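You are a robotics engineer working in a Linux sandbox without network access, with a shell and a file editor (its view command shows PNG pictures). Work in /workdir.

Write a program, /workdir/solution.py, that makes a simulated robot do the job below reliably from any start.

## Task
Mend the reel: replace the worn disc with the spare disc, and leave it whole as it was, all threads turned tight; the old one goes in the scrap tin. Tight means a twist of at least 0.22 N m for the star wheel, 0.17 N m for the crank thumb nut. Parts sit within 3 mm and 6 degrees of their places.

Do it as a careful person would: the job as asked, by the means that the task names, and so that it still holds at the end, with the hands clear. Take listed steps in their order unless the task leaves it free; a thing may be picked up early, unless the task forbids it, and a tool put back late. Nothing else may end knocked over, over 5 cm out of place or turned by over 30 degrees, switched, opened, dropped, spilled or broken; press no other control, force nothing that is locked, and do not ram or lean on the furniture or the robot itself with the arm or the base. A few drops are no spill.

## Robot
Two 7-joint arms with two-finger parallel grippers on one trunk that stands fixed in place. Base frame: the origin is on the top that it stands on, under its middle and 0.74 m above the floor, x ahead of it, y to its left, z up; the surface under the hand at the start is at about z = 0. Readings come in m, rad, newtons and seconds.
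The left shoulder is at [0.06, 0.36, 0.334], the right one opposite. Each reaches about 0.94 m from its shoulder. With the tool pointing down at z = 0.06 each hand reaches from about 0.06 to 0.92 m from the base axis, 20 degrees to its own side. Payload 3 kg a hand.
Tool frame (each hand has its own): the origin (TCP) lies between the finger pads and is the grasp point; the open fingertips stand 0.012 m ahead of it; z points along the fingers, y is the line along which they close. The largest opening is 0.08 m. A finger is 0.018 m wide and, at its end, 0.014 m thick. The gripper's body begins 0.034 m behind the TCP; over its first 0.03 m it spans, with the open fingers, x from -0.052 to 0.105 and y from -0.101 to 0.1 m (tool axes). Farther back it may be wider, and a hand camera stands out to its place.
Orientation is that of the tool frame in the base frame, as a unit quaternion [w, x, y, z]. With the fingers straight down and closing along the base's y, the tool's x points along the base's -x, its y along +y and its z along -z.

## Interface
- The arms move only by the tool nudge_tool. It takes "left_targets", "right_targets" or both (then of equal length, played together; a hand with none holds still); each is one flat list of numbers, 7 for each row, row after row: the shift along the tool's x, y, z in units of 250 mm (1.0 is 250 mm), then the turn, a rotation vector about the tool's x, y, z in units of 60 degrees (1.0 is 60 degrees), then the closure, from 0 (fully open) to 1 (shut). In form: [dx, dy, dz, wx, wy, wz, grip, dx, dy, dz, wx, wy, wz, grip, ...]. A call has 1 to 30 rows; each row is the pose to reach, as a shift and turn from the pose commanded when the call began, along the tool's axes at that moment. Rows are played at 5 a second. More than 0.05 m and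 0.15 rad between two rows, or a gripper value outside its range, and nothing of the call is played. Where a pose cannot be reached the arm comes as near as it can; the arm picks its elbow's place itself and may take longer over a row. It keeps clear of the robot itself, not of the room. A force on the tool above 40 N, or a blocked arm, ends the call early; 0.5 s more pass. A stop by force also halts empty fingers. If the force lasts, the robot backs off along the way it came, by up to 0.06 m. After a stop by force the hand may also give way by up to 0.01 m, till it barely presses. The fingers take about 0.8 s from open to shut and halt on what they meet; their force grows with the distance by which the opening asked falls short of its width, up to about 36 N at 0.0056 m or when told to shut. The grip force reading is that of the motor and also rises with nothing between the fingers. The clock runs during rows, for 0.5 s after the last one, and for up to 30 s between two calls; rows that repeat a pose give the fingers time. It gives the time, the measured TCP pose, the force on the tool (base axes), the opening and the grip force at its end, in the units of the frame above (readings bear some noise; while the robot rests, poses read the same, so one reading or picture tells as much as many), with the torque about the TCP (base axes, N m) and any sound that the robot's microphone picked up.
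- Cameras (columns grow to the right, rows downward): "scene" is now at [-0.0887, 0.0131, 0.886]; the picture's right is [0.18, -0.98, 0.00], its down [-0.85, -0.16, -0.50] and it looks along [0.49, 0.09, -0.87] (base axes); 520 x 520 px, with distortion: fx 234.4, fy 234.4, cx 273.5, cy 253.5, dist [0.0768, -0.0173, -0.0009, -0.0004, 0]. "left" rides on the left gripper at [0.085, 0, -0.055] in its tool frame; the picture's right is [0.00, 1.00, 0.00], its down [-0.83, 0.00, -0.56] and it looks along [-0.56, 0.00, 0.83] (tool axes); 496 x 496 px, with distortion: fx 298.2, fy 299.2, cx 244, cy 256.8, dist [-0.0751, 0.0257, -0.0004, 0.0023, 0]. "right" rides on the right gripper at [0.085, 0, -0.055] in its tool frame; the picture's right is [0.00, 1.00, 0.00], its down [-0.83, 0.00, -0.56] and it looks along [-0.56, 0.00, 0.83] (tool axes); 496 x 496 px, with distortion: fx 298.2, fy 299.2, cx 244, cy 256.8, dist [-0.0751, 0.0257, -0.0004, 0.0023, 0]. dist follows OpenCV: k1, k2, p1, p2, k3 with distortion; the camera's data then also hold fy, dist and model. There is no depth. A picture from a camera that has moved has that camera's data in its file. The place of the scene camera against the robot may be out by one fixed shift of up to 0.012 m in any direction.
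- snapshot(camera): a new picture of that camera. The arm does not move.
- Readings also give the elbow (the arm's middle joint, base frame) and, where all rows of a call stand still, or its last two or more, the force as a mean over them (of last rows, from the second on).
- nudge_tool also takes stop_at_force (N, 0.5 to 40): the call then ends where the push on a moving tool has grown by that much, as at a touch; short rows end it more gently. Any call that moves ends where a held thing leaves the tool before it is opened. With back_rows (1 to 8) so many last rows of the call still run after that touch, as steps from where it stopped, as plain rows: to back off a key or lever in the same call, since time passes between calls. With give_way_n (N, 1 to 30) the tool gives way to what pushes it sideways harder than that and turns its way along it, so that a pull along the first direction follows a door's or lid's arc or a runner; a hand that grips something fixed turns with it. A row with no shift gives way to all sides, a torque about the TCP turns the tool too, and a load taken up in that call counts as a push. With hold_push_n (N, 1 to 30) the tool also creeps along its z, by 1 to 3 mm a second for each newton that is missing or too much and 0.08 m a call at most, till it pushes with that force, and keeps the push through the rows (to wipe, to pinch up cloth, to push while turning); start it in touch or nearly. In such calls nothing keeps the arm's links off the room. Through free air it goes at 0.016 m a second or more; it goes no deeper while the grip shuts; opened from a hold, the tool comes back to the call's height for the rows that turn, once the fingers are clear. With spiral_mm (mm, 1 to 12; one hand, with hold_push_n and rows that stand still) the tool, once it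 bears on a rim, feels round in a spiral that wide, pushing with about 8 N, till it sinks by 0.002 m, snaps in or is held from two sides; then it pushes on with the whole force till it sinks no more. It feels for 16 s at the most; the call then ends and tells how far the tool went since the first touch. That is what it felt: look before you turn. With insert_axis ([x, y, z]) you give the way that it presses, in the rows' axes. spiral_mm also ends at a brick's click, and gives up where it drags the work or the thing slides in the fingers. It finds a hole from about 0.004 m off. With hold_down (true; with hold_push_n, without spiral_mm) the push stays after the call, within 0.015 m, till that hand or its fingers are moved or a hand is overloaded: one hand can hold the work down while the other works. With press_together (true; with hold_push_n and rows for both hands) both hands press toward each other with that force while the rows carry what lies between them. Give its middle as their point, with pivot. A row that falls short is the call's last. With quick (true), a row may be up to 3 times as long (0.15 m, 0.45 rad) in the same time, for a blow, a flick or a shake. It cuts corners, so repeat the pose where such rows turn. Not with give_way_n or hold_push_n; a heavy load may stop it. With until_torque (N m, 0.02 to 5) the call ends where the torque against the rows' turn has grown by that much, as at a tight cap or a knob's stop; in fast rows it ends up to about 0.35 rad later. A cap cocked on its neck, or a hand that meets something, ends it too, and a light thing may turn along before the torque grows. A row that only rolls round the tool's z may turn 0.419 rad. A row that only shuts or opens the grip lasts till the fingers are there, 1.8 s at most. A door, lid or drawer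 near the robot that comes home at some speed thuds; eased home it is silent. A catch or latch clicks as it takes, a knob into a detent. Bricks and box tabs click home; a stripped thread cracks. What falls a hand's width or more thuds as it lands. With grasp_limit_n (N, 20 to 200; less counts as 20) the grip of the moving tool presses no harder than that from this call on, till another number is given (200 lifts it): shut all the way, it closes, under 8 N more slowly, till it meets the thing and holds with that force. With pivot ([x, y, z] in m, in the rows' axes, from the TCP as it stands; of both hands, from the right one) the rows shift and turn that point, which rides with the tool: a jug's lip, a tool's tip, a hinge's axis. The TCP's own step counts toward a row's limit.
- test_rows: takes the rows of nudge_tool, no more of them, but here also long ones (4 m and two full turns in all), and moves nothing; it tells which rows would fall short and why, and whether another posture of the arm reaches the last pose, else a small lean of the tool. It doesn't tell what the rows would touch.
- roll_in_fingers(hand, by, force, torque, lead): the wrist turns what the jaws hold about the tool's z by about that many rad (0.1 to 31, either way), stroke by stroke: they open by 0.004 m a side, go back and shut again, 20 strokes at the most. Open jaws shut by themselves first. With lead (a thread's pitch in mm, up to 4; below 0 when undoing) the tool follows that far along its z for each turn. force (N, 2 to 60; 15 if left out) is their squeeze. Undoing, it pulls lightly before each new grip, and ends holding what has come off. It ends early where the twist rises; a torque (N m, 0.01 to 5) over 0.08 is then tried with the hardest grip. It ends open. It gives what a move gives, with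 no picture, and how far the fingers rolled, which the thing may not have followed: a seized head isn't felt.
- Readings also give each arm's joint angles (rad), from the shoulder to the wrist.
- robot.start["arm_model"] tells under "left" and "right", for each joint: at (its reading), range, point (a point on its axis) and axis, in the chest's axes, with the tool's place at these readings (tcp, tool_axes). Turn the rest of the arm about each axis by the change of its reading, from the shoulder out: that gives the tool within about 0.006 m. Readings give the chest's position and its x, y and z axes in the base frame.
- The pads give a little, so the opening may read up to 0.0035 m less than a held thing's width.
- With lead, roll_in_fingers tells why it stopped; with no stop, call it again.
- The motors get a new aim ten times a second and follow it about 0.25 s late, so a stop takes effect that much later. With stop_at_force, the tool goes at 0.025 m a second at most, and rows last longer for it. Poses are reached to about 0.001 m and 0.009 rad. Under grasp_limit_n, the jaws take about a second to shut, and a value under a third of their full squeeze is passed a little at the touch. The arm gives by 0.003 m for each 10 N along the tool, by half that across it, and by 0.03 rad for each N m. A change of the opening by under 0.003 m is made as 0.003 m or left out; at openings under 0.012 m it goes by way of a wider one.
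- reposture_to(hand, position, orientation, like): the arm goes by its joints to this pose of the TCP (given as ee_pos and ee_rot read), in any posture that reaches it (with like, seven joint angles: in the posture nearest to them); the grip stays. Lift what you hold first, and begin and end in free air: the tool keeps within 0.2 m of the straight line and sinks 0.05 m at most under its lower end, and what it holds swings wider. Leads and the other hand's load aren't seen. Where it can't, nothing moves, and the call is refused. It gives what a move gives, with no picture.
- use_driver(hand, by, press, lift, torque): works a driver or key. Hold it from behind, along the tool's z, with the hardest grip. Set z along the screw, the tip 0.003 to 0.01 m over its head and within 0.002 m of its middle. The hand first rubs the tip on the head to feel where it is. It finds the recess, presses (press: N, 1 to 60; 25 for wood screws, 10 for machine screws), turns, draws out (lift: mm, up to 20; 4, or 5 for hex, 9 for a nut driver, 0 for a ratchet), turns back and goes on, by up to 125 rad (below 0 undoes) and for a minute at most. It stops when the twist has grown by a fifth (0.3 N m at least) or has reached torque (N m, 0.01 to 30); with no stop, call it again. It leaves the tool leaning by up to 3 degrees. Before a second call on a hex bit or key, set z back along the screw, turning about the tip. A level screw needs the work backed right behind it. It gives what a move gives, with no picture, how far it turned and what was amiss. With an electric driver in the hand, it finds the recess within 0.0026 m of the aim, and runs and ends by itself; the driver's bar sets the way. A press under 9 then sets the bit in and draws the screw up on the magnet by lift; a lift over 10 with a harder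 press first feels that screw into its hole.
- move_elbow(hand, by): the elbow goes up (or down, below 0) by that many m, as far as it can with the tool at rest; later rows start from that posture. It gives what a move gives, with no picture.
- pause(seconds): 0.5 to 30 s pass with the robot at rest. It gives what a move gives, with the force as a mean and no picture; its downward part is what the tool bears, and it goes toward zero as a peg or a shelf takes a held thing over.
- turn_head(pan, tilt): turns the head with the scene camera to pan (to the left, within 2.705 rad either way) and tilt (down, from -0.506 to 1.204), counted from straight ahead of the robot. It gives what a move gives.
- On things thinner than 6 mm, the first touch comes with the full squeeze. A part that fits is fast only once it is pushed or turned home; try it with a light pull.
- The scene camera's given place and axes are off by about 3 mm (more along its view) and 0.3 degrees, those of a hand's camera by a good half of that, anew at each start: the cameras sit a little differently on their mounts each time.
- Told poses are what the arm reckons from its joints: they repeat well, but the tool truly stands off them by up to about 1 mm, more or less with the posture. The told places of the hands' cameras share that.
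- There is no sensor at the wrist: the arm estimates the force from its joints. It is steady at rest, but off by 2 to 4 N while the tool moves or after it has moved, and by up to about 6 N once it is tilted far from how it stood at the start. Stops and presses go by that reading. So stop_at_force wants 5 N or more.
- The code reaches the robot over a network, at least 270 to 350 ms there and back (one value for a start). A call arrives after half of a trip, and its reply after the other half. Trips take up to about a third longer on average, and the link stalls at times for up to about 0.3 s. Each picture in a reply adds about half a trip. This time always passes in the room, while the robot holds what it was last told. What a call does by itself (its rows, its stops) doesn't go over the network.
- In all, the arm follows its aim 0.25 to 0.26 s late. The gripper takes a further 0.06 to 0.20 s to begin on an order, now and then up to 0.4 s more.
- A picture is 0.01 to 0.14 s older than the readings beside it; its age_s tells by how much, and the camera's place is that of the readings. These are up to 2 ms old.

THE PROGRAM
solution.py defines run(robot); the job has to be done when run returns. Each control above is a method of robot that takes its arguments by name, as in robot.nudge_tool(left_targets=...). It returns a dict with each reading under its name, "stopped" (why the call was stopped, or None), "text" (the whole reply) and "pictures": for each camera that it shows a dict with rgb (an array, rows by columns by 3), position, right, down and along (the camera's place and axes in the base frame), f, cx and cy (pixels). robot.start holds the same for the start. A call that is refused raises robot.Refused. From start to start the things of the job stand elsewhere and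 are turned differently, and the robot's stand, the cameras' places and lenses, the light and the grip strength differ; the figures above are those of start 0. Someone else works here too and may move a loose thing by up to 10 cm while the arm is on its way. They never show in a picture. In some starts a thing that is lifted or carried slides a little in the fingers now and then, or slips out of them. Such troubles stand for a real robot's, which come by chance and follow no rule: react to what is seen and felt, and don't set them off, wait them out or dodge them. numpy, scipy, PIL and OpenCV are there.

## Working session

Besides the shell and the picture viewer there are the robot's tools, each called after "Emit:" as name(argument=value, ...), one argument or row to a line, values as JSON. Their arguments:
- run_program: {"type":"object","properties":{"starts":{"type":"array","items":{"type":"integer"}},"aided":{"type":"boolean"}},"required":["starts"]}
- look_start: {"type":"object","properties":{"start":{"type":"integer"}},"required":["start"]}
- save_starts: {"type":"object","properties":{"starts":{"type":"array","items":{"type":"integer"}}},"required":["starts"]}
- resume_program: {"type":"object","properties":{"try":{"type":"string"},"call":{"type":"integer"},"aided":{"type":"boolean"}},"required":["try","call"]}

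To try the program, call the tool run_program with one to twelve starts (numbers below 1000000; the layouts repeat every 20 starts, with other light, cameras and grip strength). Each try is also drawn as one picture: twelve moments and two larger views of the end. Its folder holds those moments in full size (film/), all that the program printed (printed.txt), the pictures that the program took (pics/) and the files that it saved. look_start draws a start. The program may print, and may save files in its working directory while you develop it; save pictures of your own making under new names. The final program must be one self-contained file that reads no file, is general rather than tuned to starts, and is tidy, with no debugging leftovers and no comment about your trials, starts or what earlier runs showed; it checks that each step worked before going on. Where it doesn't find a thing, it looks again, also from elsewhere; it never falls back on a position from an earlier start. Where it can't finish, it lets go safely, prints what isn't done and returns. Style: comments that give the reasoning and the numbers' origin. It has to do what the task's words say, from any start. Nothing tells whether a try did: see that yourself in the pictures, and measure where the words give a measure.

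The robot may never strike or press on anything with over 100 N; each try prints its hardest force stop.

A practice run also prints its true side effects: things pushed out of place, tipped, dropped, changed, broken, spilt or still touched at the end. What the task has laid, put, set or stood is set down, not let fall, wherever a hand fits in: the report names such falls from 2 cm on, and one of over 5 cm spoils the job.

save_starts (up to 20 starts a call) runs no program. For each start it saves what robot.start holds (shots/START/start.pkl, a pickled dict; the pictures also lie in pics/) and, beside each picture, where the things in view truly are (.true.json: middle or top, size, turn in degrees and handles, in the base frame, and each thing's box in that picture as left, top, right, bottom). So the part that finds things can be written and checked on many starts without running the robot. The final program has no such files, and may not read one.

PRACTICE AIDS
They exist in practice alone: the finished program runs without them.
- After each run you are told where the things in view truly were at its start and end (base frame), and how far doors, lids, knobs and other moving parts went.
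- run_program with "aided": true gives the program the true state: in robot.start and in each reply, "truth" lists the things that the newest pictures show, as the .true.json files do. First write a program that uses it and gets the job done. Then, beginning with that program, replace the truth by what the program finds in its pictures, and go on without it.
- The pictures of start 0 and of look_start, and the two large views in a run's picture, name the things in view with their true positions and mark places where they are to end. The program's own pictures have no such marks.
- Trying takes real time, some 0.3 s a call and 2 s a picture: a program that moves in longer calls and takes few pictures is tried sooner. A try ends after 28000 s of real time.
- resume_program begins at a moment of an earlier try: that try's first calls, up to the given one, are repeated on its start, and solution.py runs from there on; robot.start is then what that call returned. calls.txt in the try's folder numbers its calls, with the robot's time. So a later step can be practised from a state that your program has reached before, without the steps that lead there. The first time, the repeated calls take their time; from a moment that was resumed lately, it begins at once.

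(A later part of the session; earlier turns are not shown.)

```bash
cd /workdir && cat src/d_see.py
```

```text
# ---------------------------------------------------------------------------------------------
# Seeing. Steel mirrors whatever is round it and the light changes, so things are found by their
# outlines. Each is drawn as a few convex bodies, given by their corners.

def level(outline, z):
    return np.c_[outline, np.full(len(outline), z)] * MM


def mark(outline, z):
    """A line on a face; it is drawn a hair above it, so that the face does not hide it."""
    return [level(outline, z + 0.2)]


def prism(outline, bottom, top):
    return [np.vstack([level(outline, bottom), level(outline, top)]), level(outline, top + 0.1)]


def ring(radius, x=0, y=0):
    return circle(x, y, radius, 36)


def turned(profile, x=0, y=0):
    """A body from the lathe, by its (radius, height) pairs."""
    return [np.vstack([level(ring(radius, x, y), z) for radius, z in profile])]


def rounded(x, y, radius):
    return cv2.convexHull(np.vstack([circle(a, b, radius) for a, b in
                                     box(radius - x, x - radius, radius - y, y - radius)]).astype(np.float32))[:, 0]


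def mirrored(half):
    return np.array(half + [(x, -y) for x, y in half[::-1] if y], float)


TIN_WALLS = replace(TIN, name='walls of the tin')
NUT_SHAPE = turned([(11.5, 0), (13, 11.5), (11.5, 14), (7, 16)])
STAR_ARMS = [body @ spin(a).T for a in range(0, 360, 72)
             for body in prism(mirrored([(8, 5), (26, 3), (27, 1.5)]), 0, 9)]
STAR_HUB = prism(ring(11.5), 0, 11) + mark(ring(5.3), 11)
SHAPES = {
    NUT: NUT_SHAPE,
    CRANK: prism(mirrored([(-41, 0), (-34, 9), (-6, 11), (9, 11), (61, 7), (65, 0)]), 0, 8.7)
    + mark(box(-3.5, 3.5, -3.5, 3.5), 8.7)
    + turned([(9.7, 9), (9.7, 18.5), (6, 23)], -31) + mark(ring(6, -31), 23)
    + turned([(8.5, 9), (10.5, 26), (9.3, 36), (6.5, 39)], 52.8),
    STAR: STAR_ARMS + STAR_HUB,
    SLEEVE: prism(ring(8.5), 0, 16) + mark(ring(5.3), 16),
    COVER: prism(ring(27.5), 0, 25.5) + prism(ring(12.5), 25.5, 36.5) + mark(ring(5.3), 36.5),
    PLATE: prism(ring(22.8), 0, 7.3) + prism(ring(10.3), 7.3, 16) + mark(ring(5.3), 16),
    WORN: prism(ring(22.8), 0, 8.8) + mark(ring(5.5), 8.8),
    SPARE: prism(ring(22.6), 0, 9.2) + mark(ring(5.5), 9.2),
    TIN: mark(rounded(54, 44, 10), 27),
    TIN_WALLS: [body for outline, top in TIN.solids for body in prism(outline, 0, top)],
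    REEL: mark(box(-74, 74, -44, 116), 12) + prism(box(-42, 42, 75, 97), 12, 81)
    + prism(ring(51, 0, 16), 20, 89) + [body + NUT.seat * UP for body in NUT_SHAPE],
    LEAFLET: [np.vstack([level(box(-210, 210, -96.5, 96.5), 0), level(box(-210, 210, 56, 58), 265)])],
}


def fallen(how, part, shape, grip, release, period):
    """A part that has fallen over, as a thing of its own."""
    corners = np.vstack(shape) / MM
    solid = cv2.convexHull(corners[:, :2].astype(np.float32))[:, 0], corners[:, 2].max()
    thing = Thing(f'{how} {part.name}', [solid], grip=grip, period=period, upright=part, release=release)
    SHAPES[thing] = shape
    return thing


def on_side(part, point, width, side=1, period=360):
    """The origin is under this point on the axis of a round stretch, `width` across, and x points to
    the part's top. From one lean to the other the hand brings it to 20 degrees off upright."""
    axes = np.array([[0, side, 0], [0, 0, side], [1, 0, 0]])
    shape = [(body - point) @ axes + width / 2 * UP for body in SHAPES[part] if np.ptp(body[:, 2])]
    grip = Grip((0, 0, max(width / 2, 0.0138)), width, width + 0.015, LEAN, 180)
    return fallen('fallen', part, shape, grip, grip.varied(BACK_LEAN), period)


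def upturned(part, shape, at, width, tilt=85, height=0.055):
    """A flat part needs 110 degrees for the same, which brings the hand nearly level, 55 mm up. A
    tall one would roll away from there, so it is first laid on its side, with less lean and lower."""
    grip = Grip(at, width, width + 0.015, BACK_LEAN)
    return fallen('upturned', part, shape, grip, replace(grip, at=height * UP, tilt=tilt), part.period)


# The poses other than upright in which parts come to rest. The crank has two sides and is taken by
# its knob, the star by two of its tips.
FALLEN_SLEEVE = on_side(SLEEVE, 0.008 * UP, 0.017, period=180)
ON_SIDE = [FALLEN_SLEEVE, on_side(NUT, 0.008 * UP, 0.025), on_side(COVER, 0.013 * UP, 0.055),
           *(on_side(CRANK, np.array([0.0528, 0, 0.026]), 0.021, side) for side in (1, -1))]
UPTURNED = {thing.upright: thing for thing in (
    upturned(STAR, [arm + 2 * MM * UP for arm in STAR_ARMS] + STAR_HUB, (0.008, 0, 0.013), 0.052),
    upturned(PLATE, prism(ring(22.8), 8.7, 16) + mark(ring(5.3), 16), (0, 0, 0.013), 0.045),
    upturned(COVER, prism(ring(27.5), 11, 36.5) + mark(ring(24.5), 36.5), (0, 0, 0.024), 0.055, 60, 0.029),
    upturned(NUT, [0.016 * UP - NUT_SHAPE[0], *mark(ring(11.5), 16), *mark(ring(2.6), 16.1)],
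             (0, 0, 0.013), 0.024, LEAN, 0.015))}
FALLEN = [*ON_SIDE, *UPTURNED.values()]
# The sleeve is as long as it is thick; only the gleam along it tells which way it lies.
SHAPES[FALLEN_SLEEVE] += [level(np.array([(-6, y), (6, y)]), 17.2) for y in (-2.5, 2.5)]
# Some things are full of lines, but only their outlines part grey or brass from wood. This is the
# weight that edges in colour get for them against edges in brightness.
BY_COLOUR = {TIN: 1.0, LEAFLET: 0.5, FALLEN_SLEEVE: 0.7}
# A finger in tool axes, counted from its pad's face: the pad, and the shank that leans outward.
FINGER = [prism(box(-9, 9, 0, 14), -6, 12)[0],
          np.vstack([level(box(-9, 9, 5, 15), -6), level(box(-10, 10, 16, 29), -34)])]
# The four edges of the black pad that the camera sees against something brighter, end to end.
PAD_EDGES = MM * np.array([[(6.67, -0.16, 10.89), (7.75, 9.69, 10.17)], [(7.75, 9.69, 10.17), (8.09, 9.46, -5.32)],
                           [(8.59, 8.07, -5.80), (-8.70, 8.08, -5.75)], [(-8.70, 8.08, -5.75), (-9.19, 0.25, -5.32)]])
# The round things have like outlines, so in a search their colour must fit as well: bounds on how
# much brighter, and how much redder, each is than the wood round it (in logarithms).
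COLOURS = {SPARE: ((-0.04, 9), (-0.1, 9)), WORN: ((-9, -0.02), (-0.5, 9)), PLATE: ((-0.35, 9), (-9, -0.15)),
           COVER: ((-9, 9), (-9, -0.4)), NUT: ((-9, 9), (-0.6, -0.05)), SLEEVE: ((-9, 9), (0.05, 9)),
           TIN: ((-9, 9), (-9, -0.25))}
FOUND = 0.25    # an outline scores 0.3 to 0.7 on its thing, and under 0.22 on grain and shadows


def bodies_of(thing, place):
    turn = spin(place.yaw).T
    return [body @ turn + place.at for body in SHAPES[thing]]


def on_both_fingers(points, p, axes, opening):
    return [p + (points + [0, opening / 2, 0]) * [1, side, 1] @ axes.T for side in (-1, 1)]


def doubled_across(ways):
    """What edge_field holds on edges that run these ways."""
    x, y = ways.T
    return np.c_[y * y - x * x, -2 * x * y].astype(np.float32)


def edge_field(tone, faint):
    """Each edge as its direction doubled, so that dark on bright and bright on dark are alike, and
    scaled to 1 on its crest, so that all count the same if they change by over `faint` a pixel."""
    dx, dy = (np.atleast_3d(cv2.Sobel(tone, cv2.CV_32F, *order)) / 8 for order in ((1, 0), (0, 1)))
    xx, yy, xy = (dx * dx).mean(2), (dy * dy).mean(2), (dx * dy).mean(2)
    return np.dstack([xx - yy, 2 * xy]) / (cv2.dilate(xx + yy, np.ones((5, 5))) + faint ** 2)[..., None]


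class View:
    """A picture without its distortion, and the edges in it."""

    def __init__(self, picture, shift=0.0):
        self.eye = np.array(picture['position']) + shift
        self.axes = np.c_[picture['right'], picture['down'], picture['along']]
        self.focus = np.array([picture['f'], picture['fy']])
        self.middle = np.array([picture['cx'], picture['cy']])
        lens = np.r_[np.c_[np.diag(self.focus), self.middle], [[0, 0, 1]]], np.array(picture['dist'], float)
        self.rgb = cv2.undistort(picture['rgb'], *lens)
        self.open = cv2.erode(cv2.undistort(np.ones(self.rgb.shape[:2], np.uint8), *lens), np.ones((5, 5)),
                              borderValue=0)
        # In logarithms, light and colour cast only add a constant.
        self.tone = np.log(cv2.GaussianBlur(self.rgb.astype(np.float32), (0, 0), 0.9) + 15)
        self.warmth = cv2.GaussianBlur(self.tone[..., 0] - self.tone[..., 2], (0, 0), 0.8)
        self.edges = edge_field(self.tone, 0.025)
        self.warmth_edges = edge_field(self.warmth, 0.03)

    def project(self, points):
        local = (points - self.eye) @ self.axes
        return (local[..., :2] / np.maximum(local[..., 2:], 0.01) * self.focus + self.middle).astype(np.float32)

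    def pixel_size(self, point):
        return np.linalg.norm(point - self.eye) / self.focus[0]

    def mask(self, bodies):
        mask = np.zeros_like(self.open)
        for body in bodies:
            if ((body - self.eye) @ self.axes[:, 2]).min() > 0.01:
                cv2.fillConvexPoly(mask, cv2.convexHull(np.rint(self.project(body)).astype(np.int32)), 1)
        return mask

    def without(self, bodies):
        """The same picture with these bodies blanked out."""
        view = copy(self)
        view.open = self.open * (1 - cv2.dilate(self.mask(bodies), np.ones((5, 5))))
        return view

    def colour(self, bodies):
        """How much brighter and redder the bodies are than their surroundings."""
        inside = self.mask(bodies)
        around = cv2.dilate(inside, np.ones((31, 31))) - cv2.dilate(inside, np.ones((9, 9)))
        return [np.median(image[inside * self.open > 0]) - np.median(image[around * self.open > 0])
                for image in (self.tone.mean(2), self.warmth)]

    def outline(self, bodies, spacing=3.0):
        """Points along the outlines, and their doubled directions in the picture. Seen from above,
        a body hides whatever is within it and not higher."""
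        hulls, points, ways, owners = [], [], [], []
        for owner, body in enumerate(bodies):
            pixels = self.project(body)
            order = cv2.convexHull(pixels, returnPoints=False).ravel()
            order = np.r_[order, order[0]]
            sides = np.diff(pixels[order], axis=0)
            lengths = np.linalg.norm(sides, axis=1) + 1e-6
            hulls.append((pixels[order[:-1]], sides / lengths[:, None], body[:, 2].max()))
            run = np.r_[0, np.cumsum(lengths)]
            stops = np.arange(spacing / 2, run[-1], spacing)
            side = np.searchsorted(run, stops) - 1
            # Equal steps in the picture are equal steps in inverse depth.
            depth = (body[order] - self.eye) @ self.axes[:, 2]
            share = (stops - run[side]) / lengths[side]
            share = share * depth[side] / (share * depth[side] + (1 - share) * depth[side + 1])
            points.append(body[order[side]] + share[:, None] * np.diff(body[order], axis=0)[side])
            ways.append(hulls[-1][1][side])
            owners += [owner] * len(stops)
        points, ways, owners = np.vstack(points), np.vstack(ways), np.array(owners)
        pixels, shown = self.project(points), np.ones(len(points), bool)
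        for owner, (corners, sides, top) in enumerate(hulls):
            inward = sides @ [[0, 1], [-1, 0]]
            inside = (pixels @ inward.T - (corners * inward).sum(1)).min(1) > -0.7
            shown &= ~(inside & (points[:, 2] < top + 1e-5) & (owners != owner))
        return points[shown], doubled_across(ways[shown])

    def field(self, thing, blur):
        """The edges to match a thing against, and as a third layer what is in sight."""
        share = BY_COLOUR.get(thing, 0.0)
        edges = (share * self.warmth_edges + (1 - share) * self.edges) * self.open[..., None]
        field = np.dstack([edges, self.open])
        return cv2.GaussianBlur(field, (0, 0), blur) if blur else field


def sample(image, pixels):
    return cv2.remap(image, pixels, None, cv2.INTER_LINEAR)


def steps(reach, step):
    return np.linspace(-reach, reach, 2 * int(np.ceil(reach / step)) + 1)


def radius_of(thing):
    return np.linalg.norm(np.vstack(SHAPES[thing])[:, :2], axis=1).max()


def agreement(field, pixels, doubled, needed):
    """For each row of pixels, how well the edges there run the right way, from -1 to 1. A scrap of
    an outline fits anywhere, so the score falls off if less than the share `needed` is in sight."""
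    found = sample(field, pixels)
    return (found[..., :2] * doubled).sum((1, 2)) / np.maximum(found[..., 2].sum(1), needed * len(doubled))


def best_match(view, field, thing, guess, reach, turn, step, needed):
    """Try a grid of places, `step` apart; the best, with its score."""
    shifts = np.array([(x, y, 0) for x in steps(reach, step) for y in steps(reach, step)])
    best = -1.0, guess
    for yaw in guess.yaw + steps(min(turn, thing.period / 2), np.degrees(1.5 * step / radius_of(thing))):
        points, doubled = view.outline(bodies_of(thing, Place(guess.at, yaw)))
        scores = agreement(field, view.project(points + shifts[:, None]), doubled, needed)
        if scores.max() > best[0]:
            best = float(scores.max()), Place(guess.at + shifts[scores.argmax()], yaw)
    return best


def match(view, thing, guess, reach, turn, needed=0.35):
    """From coarse to fine, each pass within a step and a half of the one before."""
    for blur in (2.0, 1.0, 0.0):
        step = max(blur, 0.3) * view.pixel_size(guess.at)
        score, guess = best_match(view, view.field(thing, blur), thing, guess, reach, turn, step, needed)
        reach, turn = 1.5 * step, np.degrees(2 * step / radius_of(thing))
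    return score, guess


def find(view, thing, guess, reach, turn, least=FOUND):
    """The thing's place within `reach` and `turn` of a guess, or None."""
    score, place = match(view, thing, guess, reach, turn)
    return place if score > least else None


def candidates(view, thing, spots, reach):
    """Search for the whole outline round each of these spots; the best few, as (score, place)."""
    field = view.field(thing, 2.0)
    rough = [best_match(view, field, thing, Place(spot), reach, 180, 2 * view.pixel_size(spot), 0.9)
             for spot in spots]
    fine = [match(view, thing, place, 3 * view.pixel_size(place.at), 6, 0.9)
            for _, place in sorted(rough, key=itemgetter(0), reverse=True)[:5]]
    return sorted(fine, key=itemgetter(0), reverse=True)


def tinted_spots(view, thing):
    """Where the reel or the sleeve may be: under the three patches that are most like the one's blue
    side plate or the other's brass, in colour, width and height."""
    tint, cells, height = {REEL: (-1, 12, 0.089), SLEEVE: (1, 3, 0.012)}[thing]
    spots = grid((0.14, 0.9375), (-0.45, 0.46), 0.005, height).reshape(160, -1, 3)
    pixels = view.project(spots)
    likeness = tint * (sample(view.warmth, pixels) - np.median(view.warmth)) * sample(view.open, pixels)
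    likeness = cv2.blur(likeness, (cells, cells))
    for _ in range(3):
        best = spots.reshape(-1, 3)[likeness.argmax()]
        yield best * [1, 1, 0]
        likeness[np.linalg.norm(spots - best, axis=2) < 0.01 * cells] = -1


def likeliest(view, thing, spots, reach, least):
    """The best fit of a thing round these spots, standing or fallen, as (pose, place); or None."""
    fits = [(score, pose, place) for pose in (thing, *(lying for lying in FALLEN if lying.upright is thing))
            for score, place in candidates(view, pose, spots, reach) if score > least]
    for _, pose, place in sorted(fits, key=itemgetter(0), reverse=True):
        if all(low < value < high for (low, high), value in
               zip(COLOURS.get(thing, ()), view.colour(bodies_of(pose, place)))):
            return pose, place
    return None


def find_anywhere(view, thing):
    """The likeliest place of a thing on the part of the bench that is in the picture, or None."""
    if thing in (REEL, SLEEVE):
        spots, reach = list(tinted_spots(view, thing)), min(thing.radius, 0.04)
    elif thing is LEAFLET:
        spots, reach = grid((0.25, 0.9), (-0.4, 0.45), 0.2), 0.1
    else:   # up to 37 degrees from straight down, where little is hidden
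        spots, reach = grid((0.12, 0.97), (-0.42, 0.45), 0.06), 0.03
        spots = spots[np.linalg.norm((spots - view.eye)[:, :2], axis=1) < 0.75 * view.eye[2]]
    # Somewhere in a whole picture a plain outline scores up to 0.37 by chance, an intricate one 0.2.
    # The sleeve's is faint from afar, but little else has its colour.
    least = {REEL: 0.28, CRANK: 0.28, STAR: 0.28, SLEEVE: 0.22}.get(thing, 0.38)
    fit = likeliest(view, thing, spots, reach, least)
    return fit and fit[1]


def camera_shift(view, p, axes, opening):
    """How the camera sits off its told place, in tool axes, judged by where it sees the pads. It
    may be 5 mm off, and this tells it to 0.3 mm. None if the pads do not stand out."""
    along = np.linspace(0.12, 0.88, 10)[:, None, None]
    edges = np.hstack(on_both_fingers(PAD_EDGES[:, 0] * (1 - along) + PAD_EDGES[:, 1] * along, p, axes, opening))
    ways = view.project(edges[-1]) - view.project(edges[0])
    doubled = np.tile(doubled_across(ways / np.linalg.norm(ways, axis=1)[:, None]), (len(along), 1))
    shift = np.zeros(3)
    for reach, step, blur in ((7, 0.6, 2.0), (1.2, 0.2, 1.0), (0.5, 0.1, 0.0)):
        shifts = shift + np.stack(np.meshgrid(*[steps(reach, step) * MM] * 3), -1).reshape(-1, 3)
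        pixels = view.project(edges.reshape(-1, 3) - (shifts @ axes.T)[:, None])
        scores = agreement(view.field(None, blur), pixels, doubled, 1.0)
        shift = shifts[scores.argmax()]
    return shift if scores.max() > 0.45 else None
```

```bash
cd /workdir && sed -n 1,360p src/e_job.py
```

```text
# ---------------------------------------------------------------------------------------------
# The job

def lookouts(near):
    """Spots from over which the camera sees all that the arm can reach, the nearest first."""
    return sorted(grid((0.28, 0.8), (-0.24, 0.3), 0.24), key=lambda spot: np.linalg.norm(spot - near))


class Job:
    def __init__(self, robot):
        self.robot = robot
        self.arm = Arm(robot, 'right')
        self.bench = Bench(self.arm)
        self.places = self.bench.places
        self.missing = {}                   # things to search for, each with where to begin
        self.settled = []                   # parts that are where they are to end
        self.held = self.grip = None        # the part in the hand, and how it sits there
        self.tin_leans = list(ANY_LEAN)     # in the order in which to try them
        self.misses = Counter()             # failed tries in a row at picking each part up
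        self.way = None                     # the latest approach
        self.ceiling = HOVER                # where the hand came down from, and goes back up to
        self.camera_shifts = []

    @property
    def shaft(self):
        return self.places[REEL].at

    def load(self):
        """Where the held part is."""
        p, axes = self.arm.measured()
        return Place(p + axes @ self.grip.anchor, heading_of(axes) + self.grip.twist)

    # Getting about

    def swing(self, way):
        """High over everything to above a pose; whether the robot can come down to it from there."""
        self.arm.rise(self.ceiling)
        self.arm.unwind()
        now = np.array(self.arm.read('joint angles'))
        if not self.bench.clear_swing(now, way.angles):
            detours = (via for via in self.bench.overlooks(way.above, 0.5)
                       if self.bench.clear_swing(now, via.angles) and self.bench.clear_swing(via.angles, way.angles))
            via = next(detours, None)
            if via is None or not self.arm.swing(via.above, via.axes, via.angles):
                return False
            self.ceiling = via.above[2]
        if not self.arm.swing(way.above, way.axes, way.angles):
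            return False
        self.ceiling = way.above[2]
        return self.arm.can_follow(self.arm.line(way.p, 0.04))

    def glide(self, way):
        """The same by rows, low and level, as things should be carried."""
        arm, load = self.arm, np.zeros((0, 3))
        if self.held:
            load = (np.vstack([self.load().at, *bodies_of(self.held, self.load())]) - arm.p) @ arm.axes
        poses = self.bench.low_road(way, load, self.held.radius if self.held else 0)
        if not (poses and arm.can_follow(poses + [(way.p, way.axes, arm.closure)])):
            return False
        self.ceiling = min(self.ceiling, way.above[2])
        arm.play(arm.line(poses[0][0], 0.04) + poses + poses[-1:])
        arm.swing(arm.p, arm.axes, np.array(arm.read('joint angles')))     # only ends the kept pose's drift
        self.ceiling = way.above[2]
        return True

    def untroubled_first(self, ways):
        troubled = []
        for way in ways:
            if any(np.linalg.norm(way.p - bad.p) < 0.02 and way.axes[:, 1] @ bad.axes[:, 1] > 0.8
                   for bad in self.bench.troubled):
                troubled.append(way)
            else:
                yield way
        yield from troubled

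    def go_over(self, ways):
        """Get to above the first of these poses that the robot can come down to; None if none."""
        ways, again = tee(islice(self.untroubled_first(ways), 10))
        rather, otherwise = (self.glide, self.swing) if self.held else (self.swing, self.glide)
        way = next(filter(rather, ways), None) or next(filter(otherwise, again), None)
        self.way = way or self.way
        return way

    def go_to_reel(self, part, grip, headings):
        way = self.go_over(self.bench.at_reel(part, grip, headings))
        if way is None:
            raise Trouble(f'the hand cannot get to the seat of the {part.name}')
        return way

    # Looking

    def look(self):
        """A picture from the hand. While the jaws are wide open it also tells how the camera sits."""
        picture = self.robot.snapshot(camera='right')['pictures']['right']
        hand = (*self.arm.measured(), self.arm.read('opening'))
        if hand[2] > 0.078:
            shift = camera_shift(View(picture), *hand)
            if shift is not None:
                self.camera_shifts.append(shift)
        view = View(picture, hand[1] @ np.median(self.camera_shifts or [np.zeros(3)], axis=0))
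        return view.without(body for piece in FINGER for body in on_both_fingers(piece, *hand))

    def look_from(self, ways):
        way = self.go_over(ways)
        if way is None:
            raise Trouble('the hand cannot get over the bench')
        if abs(way.p[2] - self.arm.p[2]) > MM:
            self.arm.move(way.p)
        return self.look()

    def look_down(self, at, height=0.48):
        """From 0.48 m the picture takes in 0.4 m all round."""
        return self.look_from(self.bench.overlooks(at, height))

    def look_at_shaft(self, headings):
        """With upright fingers over the shaft, the camera sees the stack at a slant."""
        way = self.go_to_reel(NUT, NUT.grip, headings)
        self.arm.move(np.r_[way.p[:2], 0.23])
        return self.look()

    def all_but(self, thing, view):
        """Blank out whatever may hide a thing that is on the bench or in the tin, or be taken for it."""
        others = {**self.places, self.held: self.load()} if self.held else self.places
        return view.without(body for other, place in others.items() if other is not thing
                            for body in bodies_of(TIN_WALLS if other is TIN else other, place))

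    def sight(self, thing, reach=0.012):
        """Check that a thing on the bench is about where it was, and note just where."""
        place = find(self.all_but(thing, self.look()), thing, self.places[thing], reach, 15)
        if place is None:
            raise Trouble(f'the {thing.name} is not where it was')
        self.places[thing] = place
        return place

    def sight_on_shaft(self, part, turn=15):
        """Check that a part is on the shaft, from another side too if need be; its direction."""
        guess, aside = self.places[part], heading_of(self.arm.axes) + np.array([60, -60])
        place = (find(self.look(), part, guess, 2 * MM, turn)
                 or find(self.look_at_shaft(aside), part, guess, 2 * MM, turn))
        if place is None:
            raise Trouble(f'the {part.name} is not to be seen on the shaft')
        return place.yaw

    def way_up(self, part, place):
        """From above, a part on its head looks much the same; at a slant it does not."""
        view = self.all_but(part, self.look_from(self.bench.slants(place.at) + self.bench.overlooks(place.at, 0.2)))
        return max((part, UPTURNED[part]), key=lambda pose: match(view, pose, place, 5 * MM, 5)[0])

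    def search(self, thing, spots):
        """Look for a loose thing from over each spot in turn; a closer look has to bear it out."""
        far, near = (0.3, 0.2) if thing in SMALL else (0.48, 0.3)
        for spot in spots:
            rough = find_anywhere(self.all_but(thing, self.look_down(spot, far)), thing)
            fit = rough and likeliest(self.all_but(thing, self.look_down(rough.at, near)), thing, [rough.at],
                                      0.06 if thing is CRANK else 0.012, 0.33)
            if fit:
                pose, place = fit
                if thing in UPTURNED and pose not in ON_SIDE:
                    pose = self.way_up(thing, place)
                self.places[pose] = place
                if thing is not TIN and self.bench.in_tin(pose):
                    place.at[2] = TIN_FLOOR
                return True
        return False

    def search_shaft(self, part):
        """A part that slips over the shaft slides down to its seat, its thread or a ledge."""
        view = self.look_at_shaft(ANY_HEADING)
        heights = [THREADS[part].start] if part in THREADS else np.arange(part.seat, STUD_TOP, 2 * MM)
        score, place = max((match(view, part, Place(self.shaft + z * UP), MM, 180) for z in heights),
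                           key=itemgetter(0))
        if score > FOUND:
            z = place.at[2] if place.at[2] > heights[0] + 5 * MM else heights[0]
            self.places[part] = Place(self.shaft + z * UP, place.yaw)
        return score > FOUND

    def lose(self, thing):
        self.missing[thing.upright or thing] = self.places.pop(thing).at

    def take_stock(self):
        """Look over the loose things, and go after any that has slipped or that someone has moved."""
        loose = [thing for thing in self.places if thing not in (REEL, LEAFLET) and not self.bench.on_reel(thing)]
        while loose:
            first, middle = loose[0], self.places[loose[0]].at
            view = self.look_down(middle, 0.44)
            for thing in [other for other in loose if np.linalg.norm(self.places[other].at - middle) < 0.25]:
                place = find(self.all_but(thing, view), thing, self.places[thing], 0.012, 15, 0.3)
                if place:
                    self.places[thing] = place
                    loose.remove(thing)
            if first in loose:
                self.lose(first)
                loose.remove(first)
        for thing, near in list(self.missing.items()):
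            over_shaft = np.linalg.norm((near - self.shaft)[:2]) < 0.03
            if not (self.search(thing, [near]) or over_shaft and self.search_shaft(thing)
                    or self.search(thing, lookouts(near))):
                raise Trouble(f'the {thing.name} is nowhere to be seen')
            del self.missing[thing]

    def scenes(self):
        """Pictures of the scene camera; the arm may hide things in one, so it moves between them."""
        yield View(self.robot.start['pictures']['scene'])
        for spot in ((0.3, -0.35), (0.7, -0.35)):
            self.look_down(np.array(spot))
            yield View(self.robot.snapshot(camera='scene')['pictures']['scene'])

    def find_leaflet(self):
        """It is the one tall thing that the arm must keep off. The scene camera places it to 20 mm,
        and from 0.62 m up all of it is in the hand's picture."""
        rough = next(filter(None, (find_anywhere(scene, LEAFLET) for scene in self.scenes())), None)
        if rough:
            self.places[LEAFLET] = find(self.look_down(rough.at, 0.62), LEAFLET, rough, 0.03, 5, 0.38) or rough

    def find_reel(self):
        spots = list(tinted_spots(next(self.scenes()), REEL))
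        views = (self.look_down(spot) for spot in spots + lookouts(spots[0]))
        reel = next(filter(None, (find_anywhere(view, REEL) for view in views)), None)
        if reel is None:
            raise Trouble('the reel is nowhere to be seen')
        self.places[REEL] = reel
        self.places.update({part: Place(reel.at + part.seat * UP, reel.yaw) for part in STACK})

    def find_shaft(self):
        """Two close looks at the nut and the crank, with opposite headings: what is left of the
        camera's error then cancels."""
        seen, ways = [], self.bench.overlooks(self.shaft, 0.33)
        for heading in self.arm.easy_heading(self.shaft) + np.array([90, -90, 60, -120, 120, -60]):
            view = self.look_from(sorted(ways, key=lambda way: abs(wrap(heading_of(way.axes) - heading))))
            nut = find(view, NUT, self.places[NUT], 8 * MM, 0)
            crank = nut and find(view, CRANK, Place(nut.at + (CRANK.seat - NUT.seat) * UP), MM, 180)
            if crank:
                seen.append((nut.at * [1, 1, 0], spin(crank.yaw)[:, 0]))
            if len(seen) == 2:
                break
        else:
            raise Trouble('the nut and the crank are not to be seen on the reel')
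        self.places[REEL].at, direction = np.mean(seen, axis=0)
        self.bench.crank_yaw = bearing(direction)
        self.places.update({part: Place(self.shaft + part.seat * UP, self.bench.crank_yaw) for part in STACK})

    def survey(self):
        self.look()
        self.find_leaflet()
        self.find_reel()
        self.find_shaft()
        self.missing = dict.fromkeys((TIN, SPARE), self.shaft - [0, 0.1, 0])
        self.take_stock()

    # Holding and letting go

    def close_on(self, part, grip, z):
        """Shut the jaws on a part whose underside is at height z."""
        # The pads have a recess, so they may read up to 5 mm less on the same part.
        if not -5 * MM < self.arm.jaws(0) - grip.width < 2.5 * MM:
            self.arm.jaws(grip.opening)
            raise Trouble(f'the jaws did not close on the {part.name}')
        p, axes = self.arm.measured()
        self.held, self.grip = part, grip.shifted(axes.T @ UP * (z - (p + axes @ grip.anchor)[2]))

    def off_in_grip(self):
        """How far the camera sees the held part from where it is taken to be, in tool axes. Along
        their own line the jaws have centred it."""
        part, expected = self.held, self.load()
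        seen = find(self.look(), part, expected, 6 * MM, 10, 0.2)    # the pads hide some of it
        if seen is None or part in (CRANK, STAR) and abs(seen.yaw - expected.yaw) > 5:
            raise Trouble(f'the {part.name} sits awry in the fingers')
        return self.arm.axes.T @ (seen.at - expected.at) * [1, 0, 1]

    def let_go(self, place=None, opening=None):
        self.places[self.held] = place or self.load()
        self.arm.jaws(opening or self.grip.opening)
        self.held = None

    def lower(self, z):
        """Down until the load bears, which should be with its underside at z. Gives the rest of
        the way that was not made. A stop high up is tried twice, since noise can cause one."""
        for _ in range(2):
            self.arm.touch_down(self.arm.p[2] + z - self.load().at[2])
            short = self.load().at[2] - z
            if short < 3 * MM:
                break
        return short

    def set_down(self, retake):
        """Stand the held part on the bench, where the grip `retake` can get it again."""
        part = self.held
        way = self.go_over(self.bench.parkings(part, self.grip, retake))
        if way is None:
            raise Trouble(f'there is no room for the {part.name}')
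        self.arm.move(way.p + 0.045 * UP)
        if abs(self.lower(0.0)) > 8 * MM:
            raise Trouble(f'something is in the way of the {part.name}')
        place = self.load()
        self.let_go(Place(place.at * [1, 1, 0], place.yaw))
        self.arm.move(self.arm.p + 0.05 * UP)
        self.sight(part)

    def pick_up(self, part, grips):
        """Take a part from the bench with the first of these grips that has room, and tell which.
        If none has, or two tries have failed, the part is hemmed in or leans on something."""
        self.misses[part] += 1
        for grip in grips if self.misses[part] % 3 else ():
            way = self.go_over(self.bench.on_bench(part, grip))
            if way:
                break
        else:
            self.draw_out(part)
            raise Trouble(f'the {part.name} had to be drawn into the open')
        arm, heading = self.arm, heading_of(way.axes)
        arm.jaws(grip.opening)
        arm.move(way.p + 0.05 * UP)     # still over any loose thing, wherever it may have been moved
        place = self.sight(part)
        if part.period:
            heading += wrap(place.yaw - grip.twist - heading, part.period)
        axes = hand_axes(heading, grip.tilt)
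        p = place.at - axes @ grip.anchor
        arm.steer(p + 0.035 * UP, axes)
        if not arm.feel(p[2]):
            if arm.p[2] > p[2] + 3 * MM:
                raise Trouble(f'the fingers met something over the {part.name}')
            arm.move(arm.p + MM * UP)
        self.sight(part, 4 * MM)
        self.close_on(part, grip, place.at[2])
        # The aim and the look at the grip each err by 0.5 mm, so up to there their mean is best.
        off = self.off_in_grip()
        self.grip = self.grip.shifted(off - np.clip(off / 2, -0.5 * MM, 0.5 * MM))
        del self.places[part], self.misses[part]
        arm.move(arm.p + 0.04 * UP)
        return grip

    def get(self, part):
        """Have a part in the hand with the grip that it needs. Where that has no room, another one
        first moves it into the open."""
        needed = self.bench.fitting(part)
        if self.pick_up(part, [needed, *part.other_grips()]) is not needed:
            self.set_down(needed)
            self.pick_up(part, [needed])

    def stand_up(self, lying):
        """Put a fallen part down nearly upright; it tips onto its foot by itself."""
        self.get(lying)
        way = self.go_over(self.bench.parkings(lying, lying.release, lying.release))
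        if way is None:
            raise Trouble(f'there is no room to stand up the {lying.upright.name}')
        self.arm.move(way.p + 0.05 * UP)
        self.arm.feel(way.p[2] - 2 * MM)
        self.let_go()
        self.lose(lying)
        self.arm.feel(self.arm.p[2] + 0.05, 8)
        self.take_stock()

    def draw_out(self, part):
        """Put the shut fingers on a part that they cannot get round, and draw it into the open."""
        arm, way = self.arm, self.go_over(self.bench.touches(self.places[part].at))
        if way is None:
            raise Trouble(f'the hand cannot get at the {part.name}')
        arm.jaws(0)
```

```bash
cd /workdir && sed -n 361,700p src/e_job.py
```

```text
        arm.move(way.p + 0.05 * UP)
        if not arm.feel(way.p[2] - 0.016):
            arm.push(-UP, arm.line(arm.p + self.bench.way_out(part), 5 * MM), stop_at_force=15)
        self.lose(part)
        arm.feel(arm.p[2] + 0.05, 15)
        arm.jaws(0.08)

    # On the shaft

    def grip_on_reel(self, part, headings):
        grip = self.bench.fitting(part)
        way = self.go_to_reel(part, grip, headings)
        self.arm.move(np.r_[way.p[:2], 0.22])
        self.arm.jaws(grip.opening)
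        z = self.places[part].at[2]
        if not any(self.arm.feel(way.p[2] + z - part.seat, force) for force in (8, 6)):
            raise Trouble(f'the fingers met something over the {part.name}')
        self.close_on(part, grip, z)

    def lift_off(self):
        """Draw the held part up the shaft, feeling round wherever its bore catches on a ledge."""
        arm = self.arm
        top = arm.p[2] + STUD_TOP + 0.014 - self.load().at[2]
        self.places.pop(self.held, None)
        for _ in range(5):
            if arm.p[2] > top or arm.feel(top, 6):
                return
            arm.spiral(UP)
        raise Lost(f'the {self.held.name} sticks on the shaft')

    def slide_on(self, z, slack):
        """Bring the held part down the shaft till its underside is at z, feeling round on each ledge."""
        for _ in range(5):
            if self.lower(z) < slack:
                return
            self.arm.spiral(-UP)
        raise Trouble(f'the {self.held.name} does not go down the shaft')

    def offer(self, headings):
        """Hold the part just over the shaft, and check that it has not slid in the fingers."""
        part = self.held
        way = self.go_to_reel(part, self.grip, headings)
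        self.arm.move(way.p + (STUD_TOP + 0.014 - part.seat) * UP)
        if np.linalg.norm(self.off_in_grip()) > 2.5 * MM:
            raise Trouble(f'the {part.name} slid in the fingers')

    # Threads

    def stroke_middle(self, part):
        if part is NUT:
            return self.headings(CRANK)[0]
        return self.arm.easy_heading(self.shaft)

    def feel_axis(self):
        """Shut jaws centre on a threaded part, which tells where the shaft is along their line."""
        line = self.arm.measured()[1][:, 1] * [1, 1, 0]
        off = line @ (self.load().at - self.shaft)
        self.places[REEL].at = self.shaft + 0.2 * np.clip(off, -1.5 * MM, 1.5 * MM) * line

    def regrip(self, part, back):
        """Open, roll back and shut again, on a part that the thread holds."""
        arm, z = self.arm, self.places[part].at[2]
        axes = hand_axes(heading_of(arm.axes) + back)
        p = self.shaft + z * UP - axes @ part.grip.anchor
        loose = 1 - part.grip.opening / 0.08
        self.held = None
        arm.play([(arm.p, arm.axes, loose)] + [(q, turned, loose) for q, turned, _ in arm.roll(back)]
                 + [(p, axes, loose)] * 2)
        self.close_on(part, part.grip, z)
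        self.feel_axis()

    def turn(self, part, angle, **options):
        """Turn the held part on its thread (above 0 undoes it), following its climb."""
        arm, thread, z = self.arm, THREADS[part], self.places[part].at[2]
        halfway = heading_of(arm.axes) + angle / 2

        def height(turn):
            return np.clip(z + turn * (thread.start - part.seat) / thread.length, part.seat, thread.start)

        whole = arm.play(arm.orbit(self.shaft, angle, height(angle) - z), **options)
        made = angle / 2 + wrap(heading_of(arm.axes) - halfway)
        self.places[part] = Place(self.shaft + height(made) * UP, self.load().yaw)
        return whole

    def turn_to_seat(self, part):
        thread = THREADS[part]
        return thread.length * (self.places[part].at[2] - part.seat) / (thread.start - part.seat)

    def comes_away(self):
        """A pull of 3 mm is 10 N on a thread that still holds, and the hand then hardly rises."""
        arm = self.arm
        low = np.r_[arm.p[:2], arm.measured()[0][2]]
        arm.play([(low + 3 * MM * UP, arm.axes, arm.closure)] * 2)
        free = arm.measured()[0][2] - low[2] > 1.6 * MM and arm.feel(low[2] + 7 * MM, 6)
        if not free:
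            arm.play([(low, arm.axes, arm.closure)] * 2)
        return free

    def take_hold(self, part, heading):
        """Grip a part that is on its thread, about this heading."""
        if part is STAR:
            self.go_to_reel(part, part.grip, [heading])
            self.arm.move(np.r_[self.arm.p[:2], 0.22])
            heading += wrap(self.sight_on_shaft(part, 36) - part.grip.twist - heading, part.period)
        self.grip_on_reel(part, [heading])

    def unscrew(self, part):
        thread = THREADS[part]
        self.take_hold(part, self.stroke_middle(part) - thread.sweep / 2)
        for _ in range(int(1.6 * thread.length / thread.sweep)):
            self.turn(part, thread.sweep)
            self.feel_axis()
            if self.turn_to_seat(part) > 0.7 * thread.length and self.comes_away():
                return
            self.regrip(part, -thread.sweep)
        raise Trouble(f'the {part.name} does not come off')

    def start_thread(self, part):
        """Lay the held part on its thread and give it a first stroke, till a pull finds it fast."""
        thread = THREADS[part]
        for _ in range(4):
            self.offer([self.stroke_middle(part) + thread.sweep / 2])
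            self.slide_on(thread.start, 1.5 * MM)
            self.arm.move(self.arm.p - MM * UP)     # about 3 N, to let the thread bite
            self.places[part] = Place(self.shaft + thread.start * UP)
            self.turn(part, -thread.sweep)
            if not self.comes_away():
                return
            self.lift_off()
        raise Trouble(f'the thread does not take the {part.name}')

    def nip_up(self, part):
        """Small steps, read at rest, till the twist is well over what is asked or the pads slip.
        At the seat it grows by 0.025 N m a degree or more."""
        readings = [self.arm.read('torque')[2]]
        for _ in range(12):
            self.turn(part, -3)
            readings.append(self.arm.read('torque')[2])
            if np.mean(readings[-2:]) > readings[0] + THREADS[part].tight + 0.1:
                return

    def released_twist(self, part):
        """The torque reading drifts by 0.1 N m and more as the arm moves, but hardly at rest. So
        the twist is what it drops by when only the jaws open; that errs by about 0.07 N m."""
        loaded = self.arm.read('torque')[2]
        self.arm.jaws(part.grip.opening)
        return loaded - self.arm.read('torque')[2]

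    def tighten(self, part):
        """Whole strokes till just before the seat, then short ones till the twist is there."""
        thread, twists = THREADS[part], []
        first = self.stroke_middle(part) + thread.sweep / 2
        for _ in range(int(thread.length / thread.sweep) + 14):
            back = wrap(first - heading_of(self.arm.axes) - 120) + 120
            self.regrip(part, back - wrap(back, part.period) if part.period else back)
            free = min(self.turn_to_seat(part) - 15, thread.sweep)
            if free < 6:
                self.nip_up(part)
            elif self.turn(part, -free, until_torque=0.5):
                continue
            twists.append(self.released_twist(part))
            # One measure must pass the mark by far; several in a row, each after more turning, by less.
            if np.cumsum(np.array(twists[::-1]) - thread.tight).max() > 0.3:
                break
        else:
            raise Trouble(f'the {part.name} does not get tight')
        if self.places[part].at[2] > part.seat + 2 * MM:
            raise Trouble(f'the {part.name} binds above its seat')
        print(f'The {part.name} is tight at {max(twists):.2f} N m.')

    # The steps

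    def headings(self, part):
        return [self.bench.crank_yaw - self.bench.fitting(part).twist] if part is CRANK else range(0, 360, 15)

    def remove(self, part):
        if part in THREADS:
            self.unscrew(part)
        else:
            self.grip_on_reel(part, self.headings(part))
        self.lift_off()
        self.off_in_grip()
        if part is not WORN:
            self.set_down(self.bench.fitting(part))

    def scrap(self, part):
        """Lay the disc in the tin. If the hand has no room there, take the disc with another lean."""
        if not self.bench.in_tin(part):
            if not self.held:
                grips = map(part.grip.varied, self.tin_leans)
                self.pick_up(part, (grip for grip in grips if any(self.bench.into_tin(grip))))
            way = self.go_over(self.bench.into_tin(self.grip))
            if way is None:
                self.tin_leans.sort(key=lambda tilt: tilt == self.grip.tilt)
                self.set_down(part.grip.varied(0))
                return
            self.lay_in_tin(way)
        if self.bench.in_tin(part):
            del self.places[part]
            self.settled.append(part)

    def lay_in_tin(self, way):
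        """The way leaves the rim only 4 mm, so it is planned anew if the tin is 3 mm off."""
        part, planned = self.held, self.places[TIN].at
        self.arm.move(way.p + 0.06 * UP)
        off = self.sight(TIN).at - planned
        if np.linalg.norm(off) > 3 * MM:
            return
        self.arm.move(way.p + off + 0.045 * UP)
        self.sight(TIN, 4 * MM)
        self.arm.feel(way.p[2] - MM)
        if self.load().at[2] > TIN_FLOOR + 0.016:
            raise Trouble('the hand met something over the tin')
        self.let_go(Place(self.load().at * [1, 1, 0] + TIN_FLOOR * UP), TIN_OPENING)
        self.arm.feel(self.arm.p[2] + 0.05)
        self.sight(TIN)
        self.sight(part, 0.03)

    def fit(self, part):
        if not self.bench.on_reel(part):
            self.get(part)
            if part in THREADS:
                self.start_thread(part)
        elif part in THREADS:
            self.take_hold(part, self.stroke_middle(part) - THREADS[part].sweep / 2)
        else:
            self.grip_on_reel(part, self.headings(part))
            self.lift_off()
        if part in THREADS:
            self.tighten(part)
        else:
            self.offer(self.headings(part))
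            # A part may have slid down in the fingers unseen. Only the crank has a ledge so near its seat.
            self.slide_on(part.seat, (3 if part is CRANK else 9) * MM)
        self.let_go(Place(self.shaft + part.seat * UP, self.load().yaw))
        self.arm.feel(0.22, 8)
        self.sight_on_shaft(part)
        # The task allows the crank 6 degrees, and the camera errs by under 1. The nut can drag it.
        if part in (CRANK, NUT) and abs(wrap(self.sight_on_shaft(CRANK) - self.bench.crank_yaw)) > 5:
            self.settled = [other for other in self.settled if other is not CRANK]
            raise Trouble('the crank has turned out of its place')
        self.settled.append(part)

    def check_tin(self):
        """Someone may have moved the tin since the disc went in."""
        self.take_stock()
        middle = self.places[TIN].at + TIN_FLOOR * UP
        if not find(self.look_down(middle, 0.3), WORN, Place(middle), 0.03, 0):
            self.settled.remove(WORN)
            self.missing[WORN] = middle
            raise Trouble('the worn disc is not in the tin')

    def next_step(self):
        """What is to do next follows from where the parts are; None when all of them are settled."""
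        for lying in FALLEN:
            if lying in self.places:
                return self.stand_up, lying
        due = next((part for part in REBUILD if part not in self.settled), None)
        for part in STACK:
            if self.bench.on_reel(part) and part is not due and part not in self.settled:
                return self.remove, part
        if WORN not in self.settled:
            return self.scrap, WORN
        return due and (self.fit, due)

    # When a step has gone wrong

    def get_clear(self, trouble):
        """Back the hand off. A part stays where it stands by itself; any other comes along."""
        arm, held = self.arm, self.held
        if held and (isinstance(trouble, Lost) or arm.read('opening') < self.grip.width / 2):
            self.let_go()
            self.lose(held)
        elif held in self.places:
            self.let_go(self.places[held])
        elif held and np.linalg.norm((self.load().at - self.shaft)[:2]) < 0.01:
            self.lift_off()
        elif not held and arm.closure == 1:
            arm.jaws(min(arm.read('opening') + 0.012, 0.08))
        arm.feel(max(arm.p[2], min(arm.p[2] + 0.06, self.ceiling)), 12)

    def recover(self, trouble):
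        """Get back to an empty hand, with the place of every thing known. The next try comes from
        another side, unless a slip was all."""
        if self.way and not isinstance(trouble, Lost):
            self.bench.troubled.append(self.way)
        self.get_clear(trouble)
        if self.held:
            self.set_down(WORN.grip.varied(0) if self.held is WORN else self.bench.fitting(self.held))
        self.take_stock()

    def mend(self):
        """The job has 15 to 17 steps; any one of them may go wrong six times."""
        trouble, todo, setbacks = None, None, Counter()
        for _ in range(80):
            try:
                if trouble:
                    self.recover(trouble)
                if self.bench.crank_yaw is None:
                    self.survey()
                trouble, todo = None, self.next_step()
                if todo is None:
                    self.check_tin()
                    return
                step, part = todo
                step(part)
            except (Trouble, self.robot.Refused) as setback:
                trouble = setback
                setbacks[todo] += 1
                if setbacks[todo] > 6:
                    raise
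                print(f'Setback: {trouble}')
        raise Trouble('the steps lead nowhere')

    def give_up(self, trouble):
        """Set down what the hand holds, or failing that let go of it where it is."""
        try:
            self.get_clear(trouble)
            if self.held:
                self.set_down(self.grip)
        except (Trouble, self.robot.Refused):
            if self.held:
                self.lower(0.0)
                self.let_go()

    def carry_out(self):
        try:
            # The left hand waits before its shoulder, over everything.
            Arm(self.robot, 'left').move(np.array([0.30, 0.50, 0.45]))
            self.mend()
            print('The reel is mended, and the worn disc is in the tin.')
        except (Trouble, self.robot.Refused) as trouble:
            left = [part.name for part in (WORN, *REBUILD) if part not in self.settled]
            print(f'Stopped, as {trouble}. Not in place: {", ".join(left) or "nothing"}.')
            self.give_up(trouble)
        self.arm.rise(self.ceiling)


def run(robot):
    Job(robot).carry_out()
```

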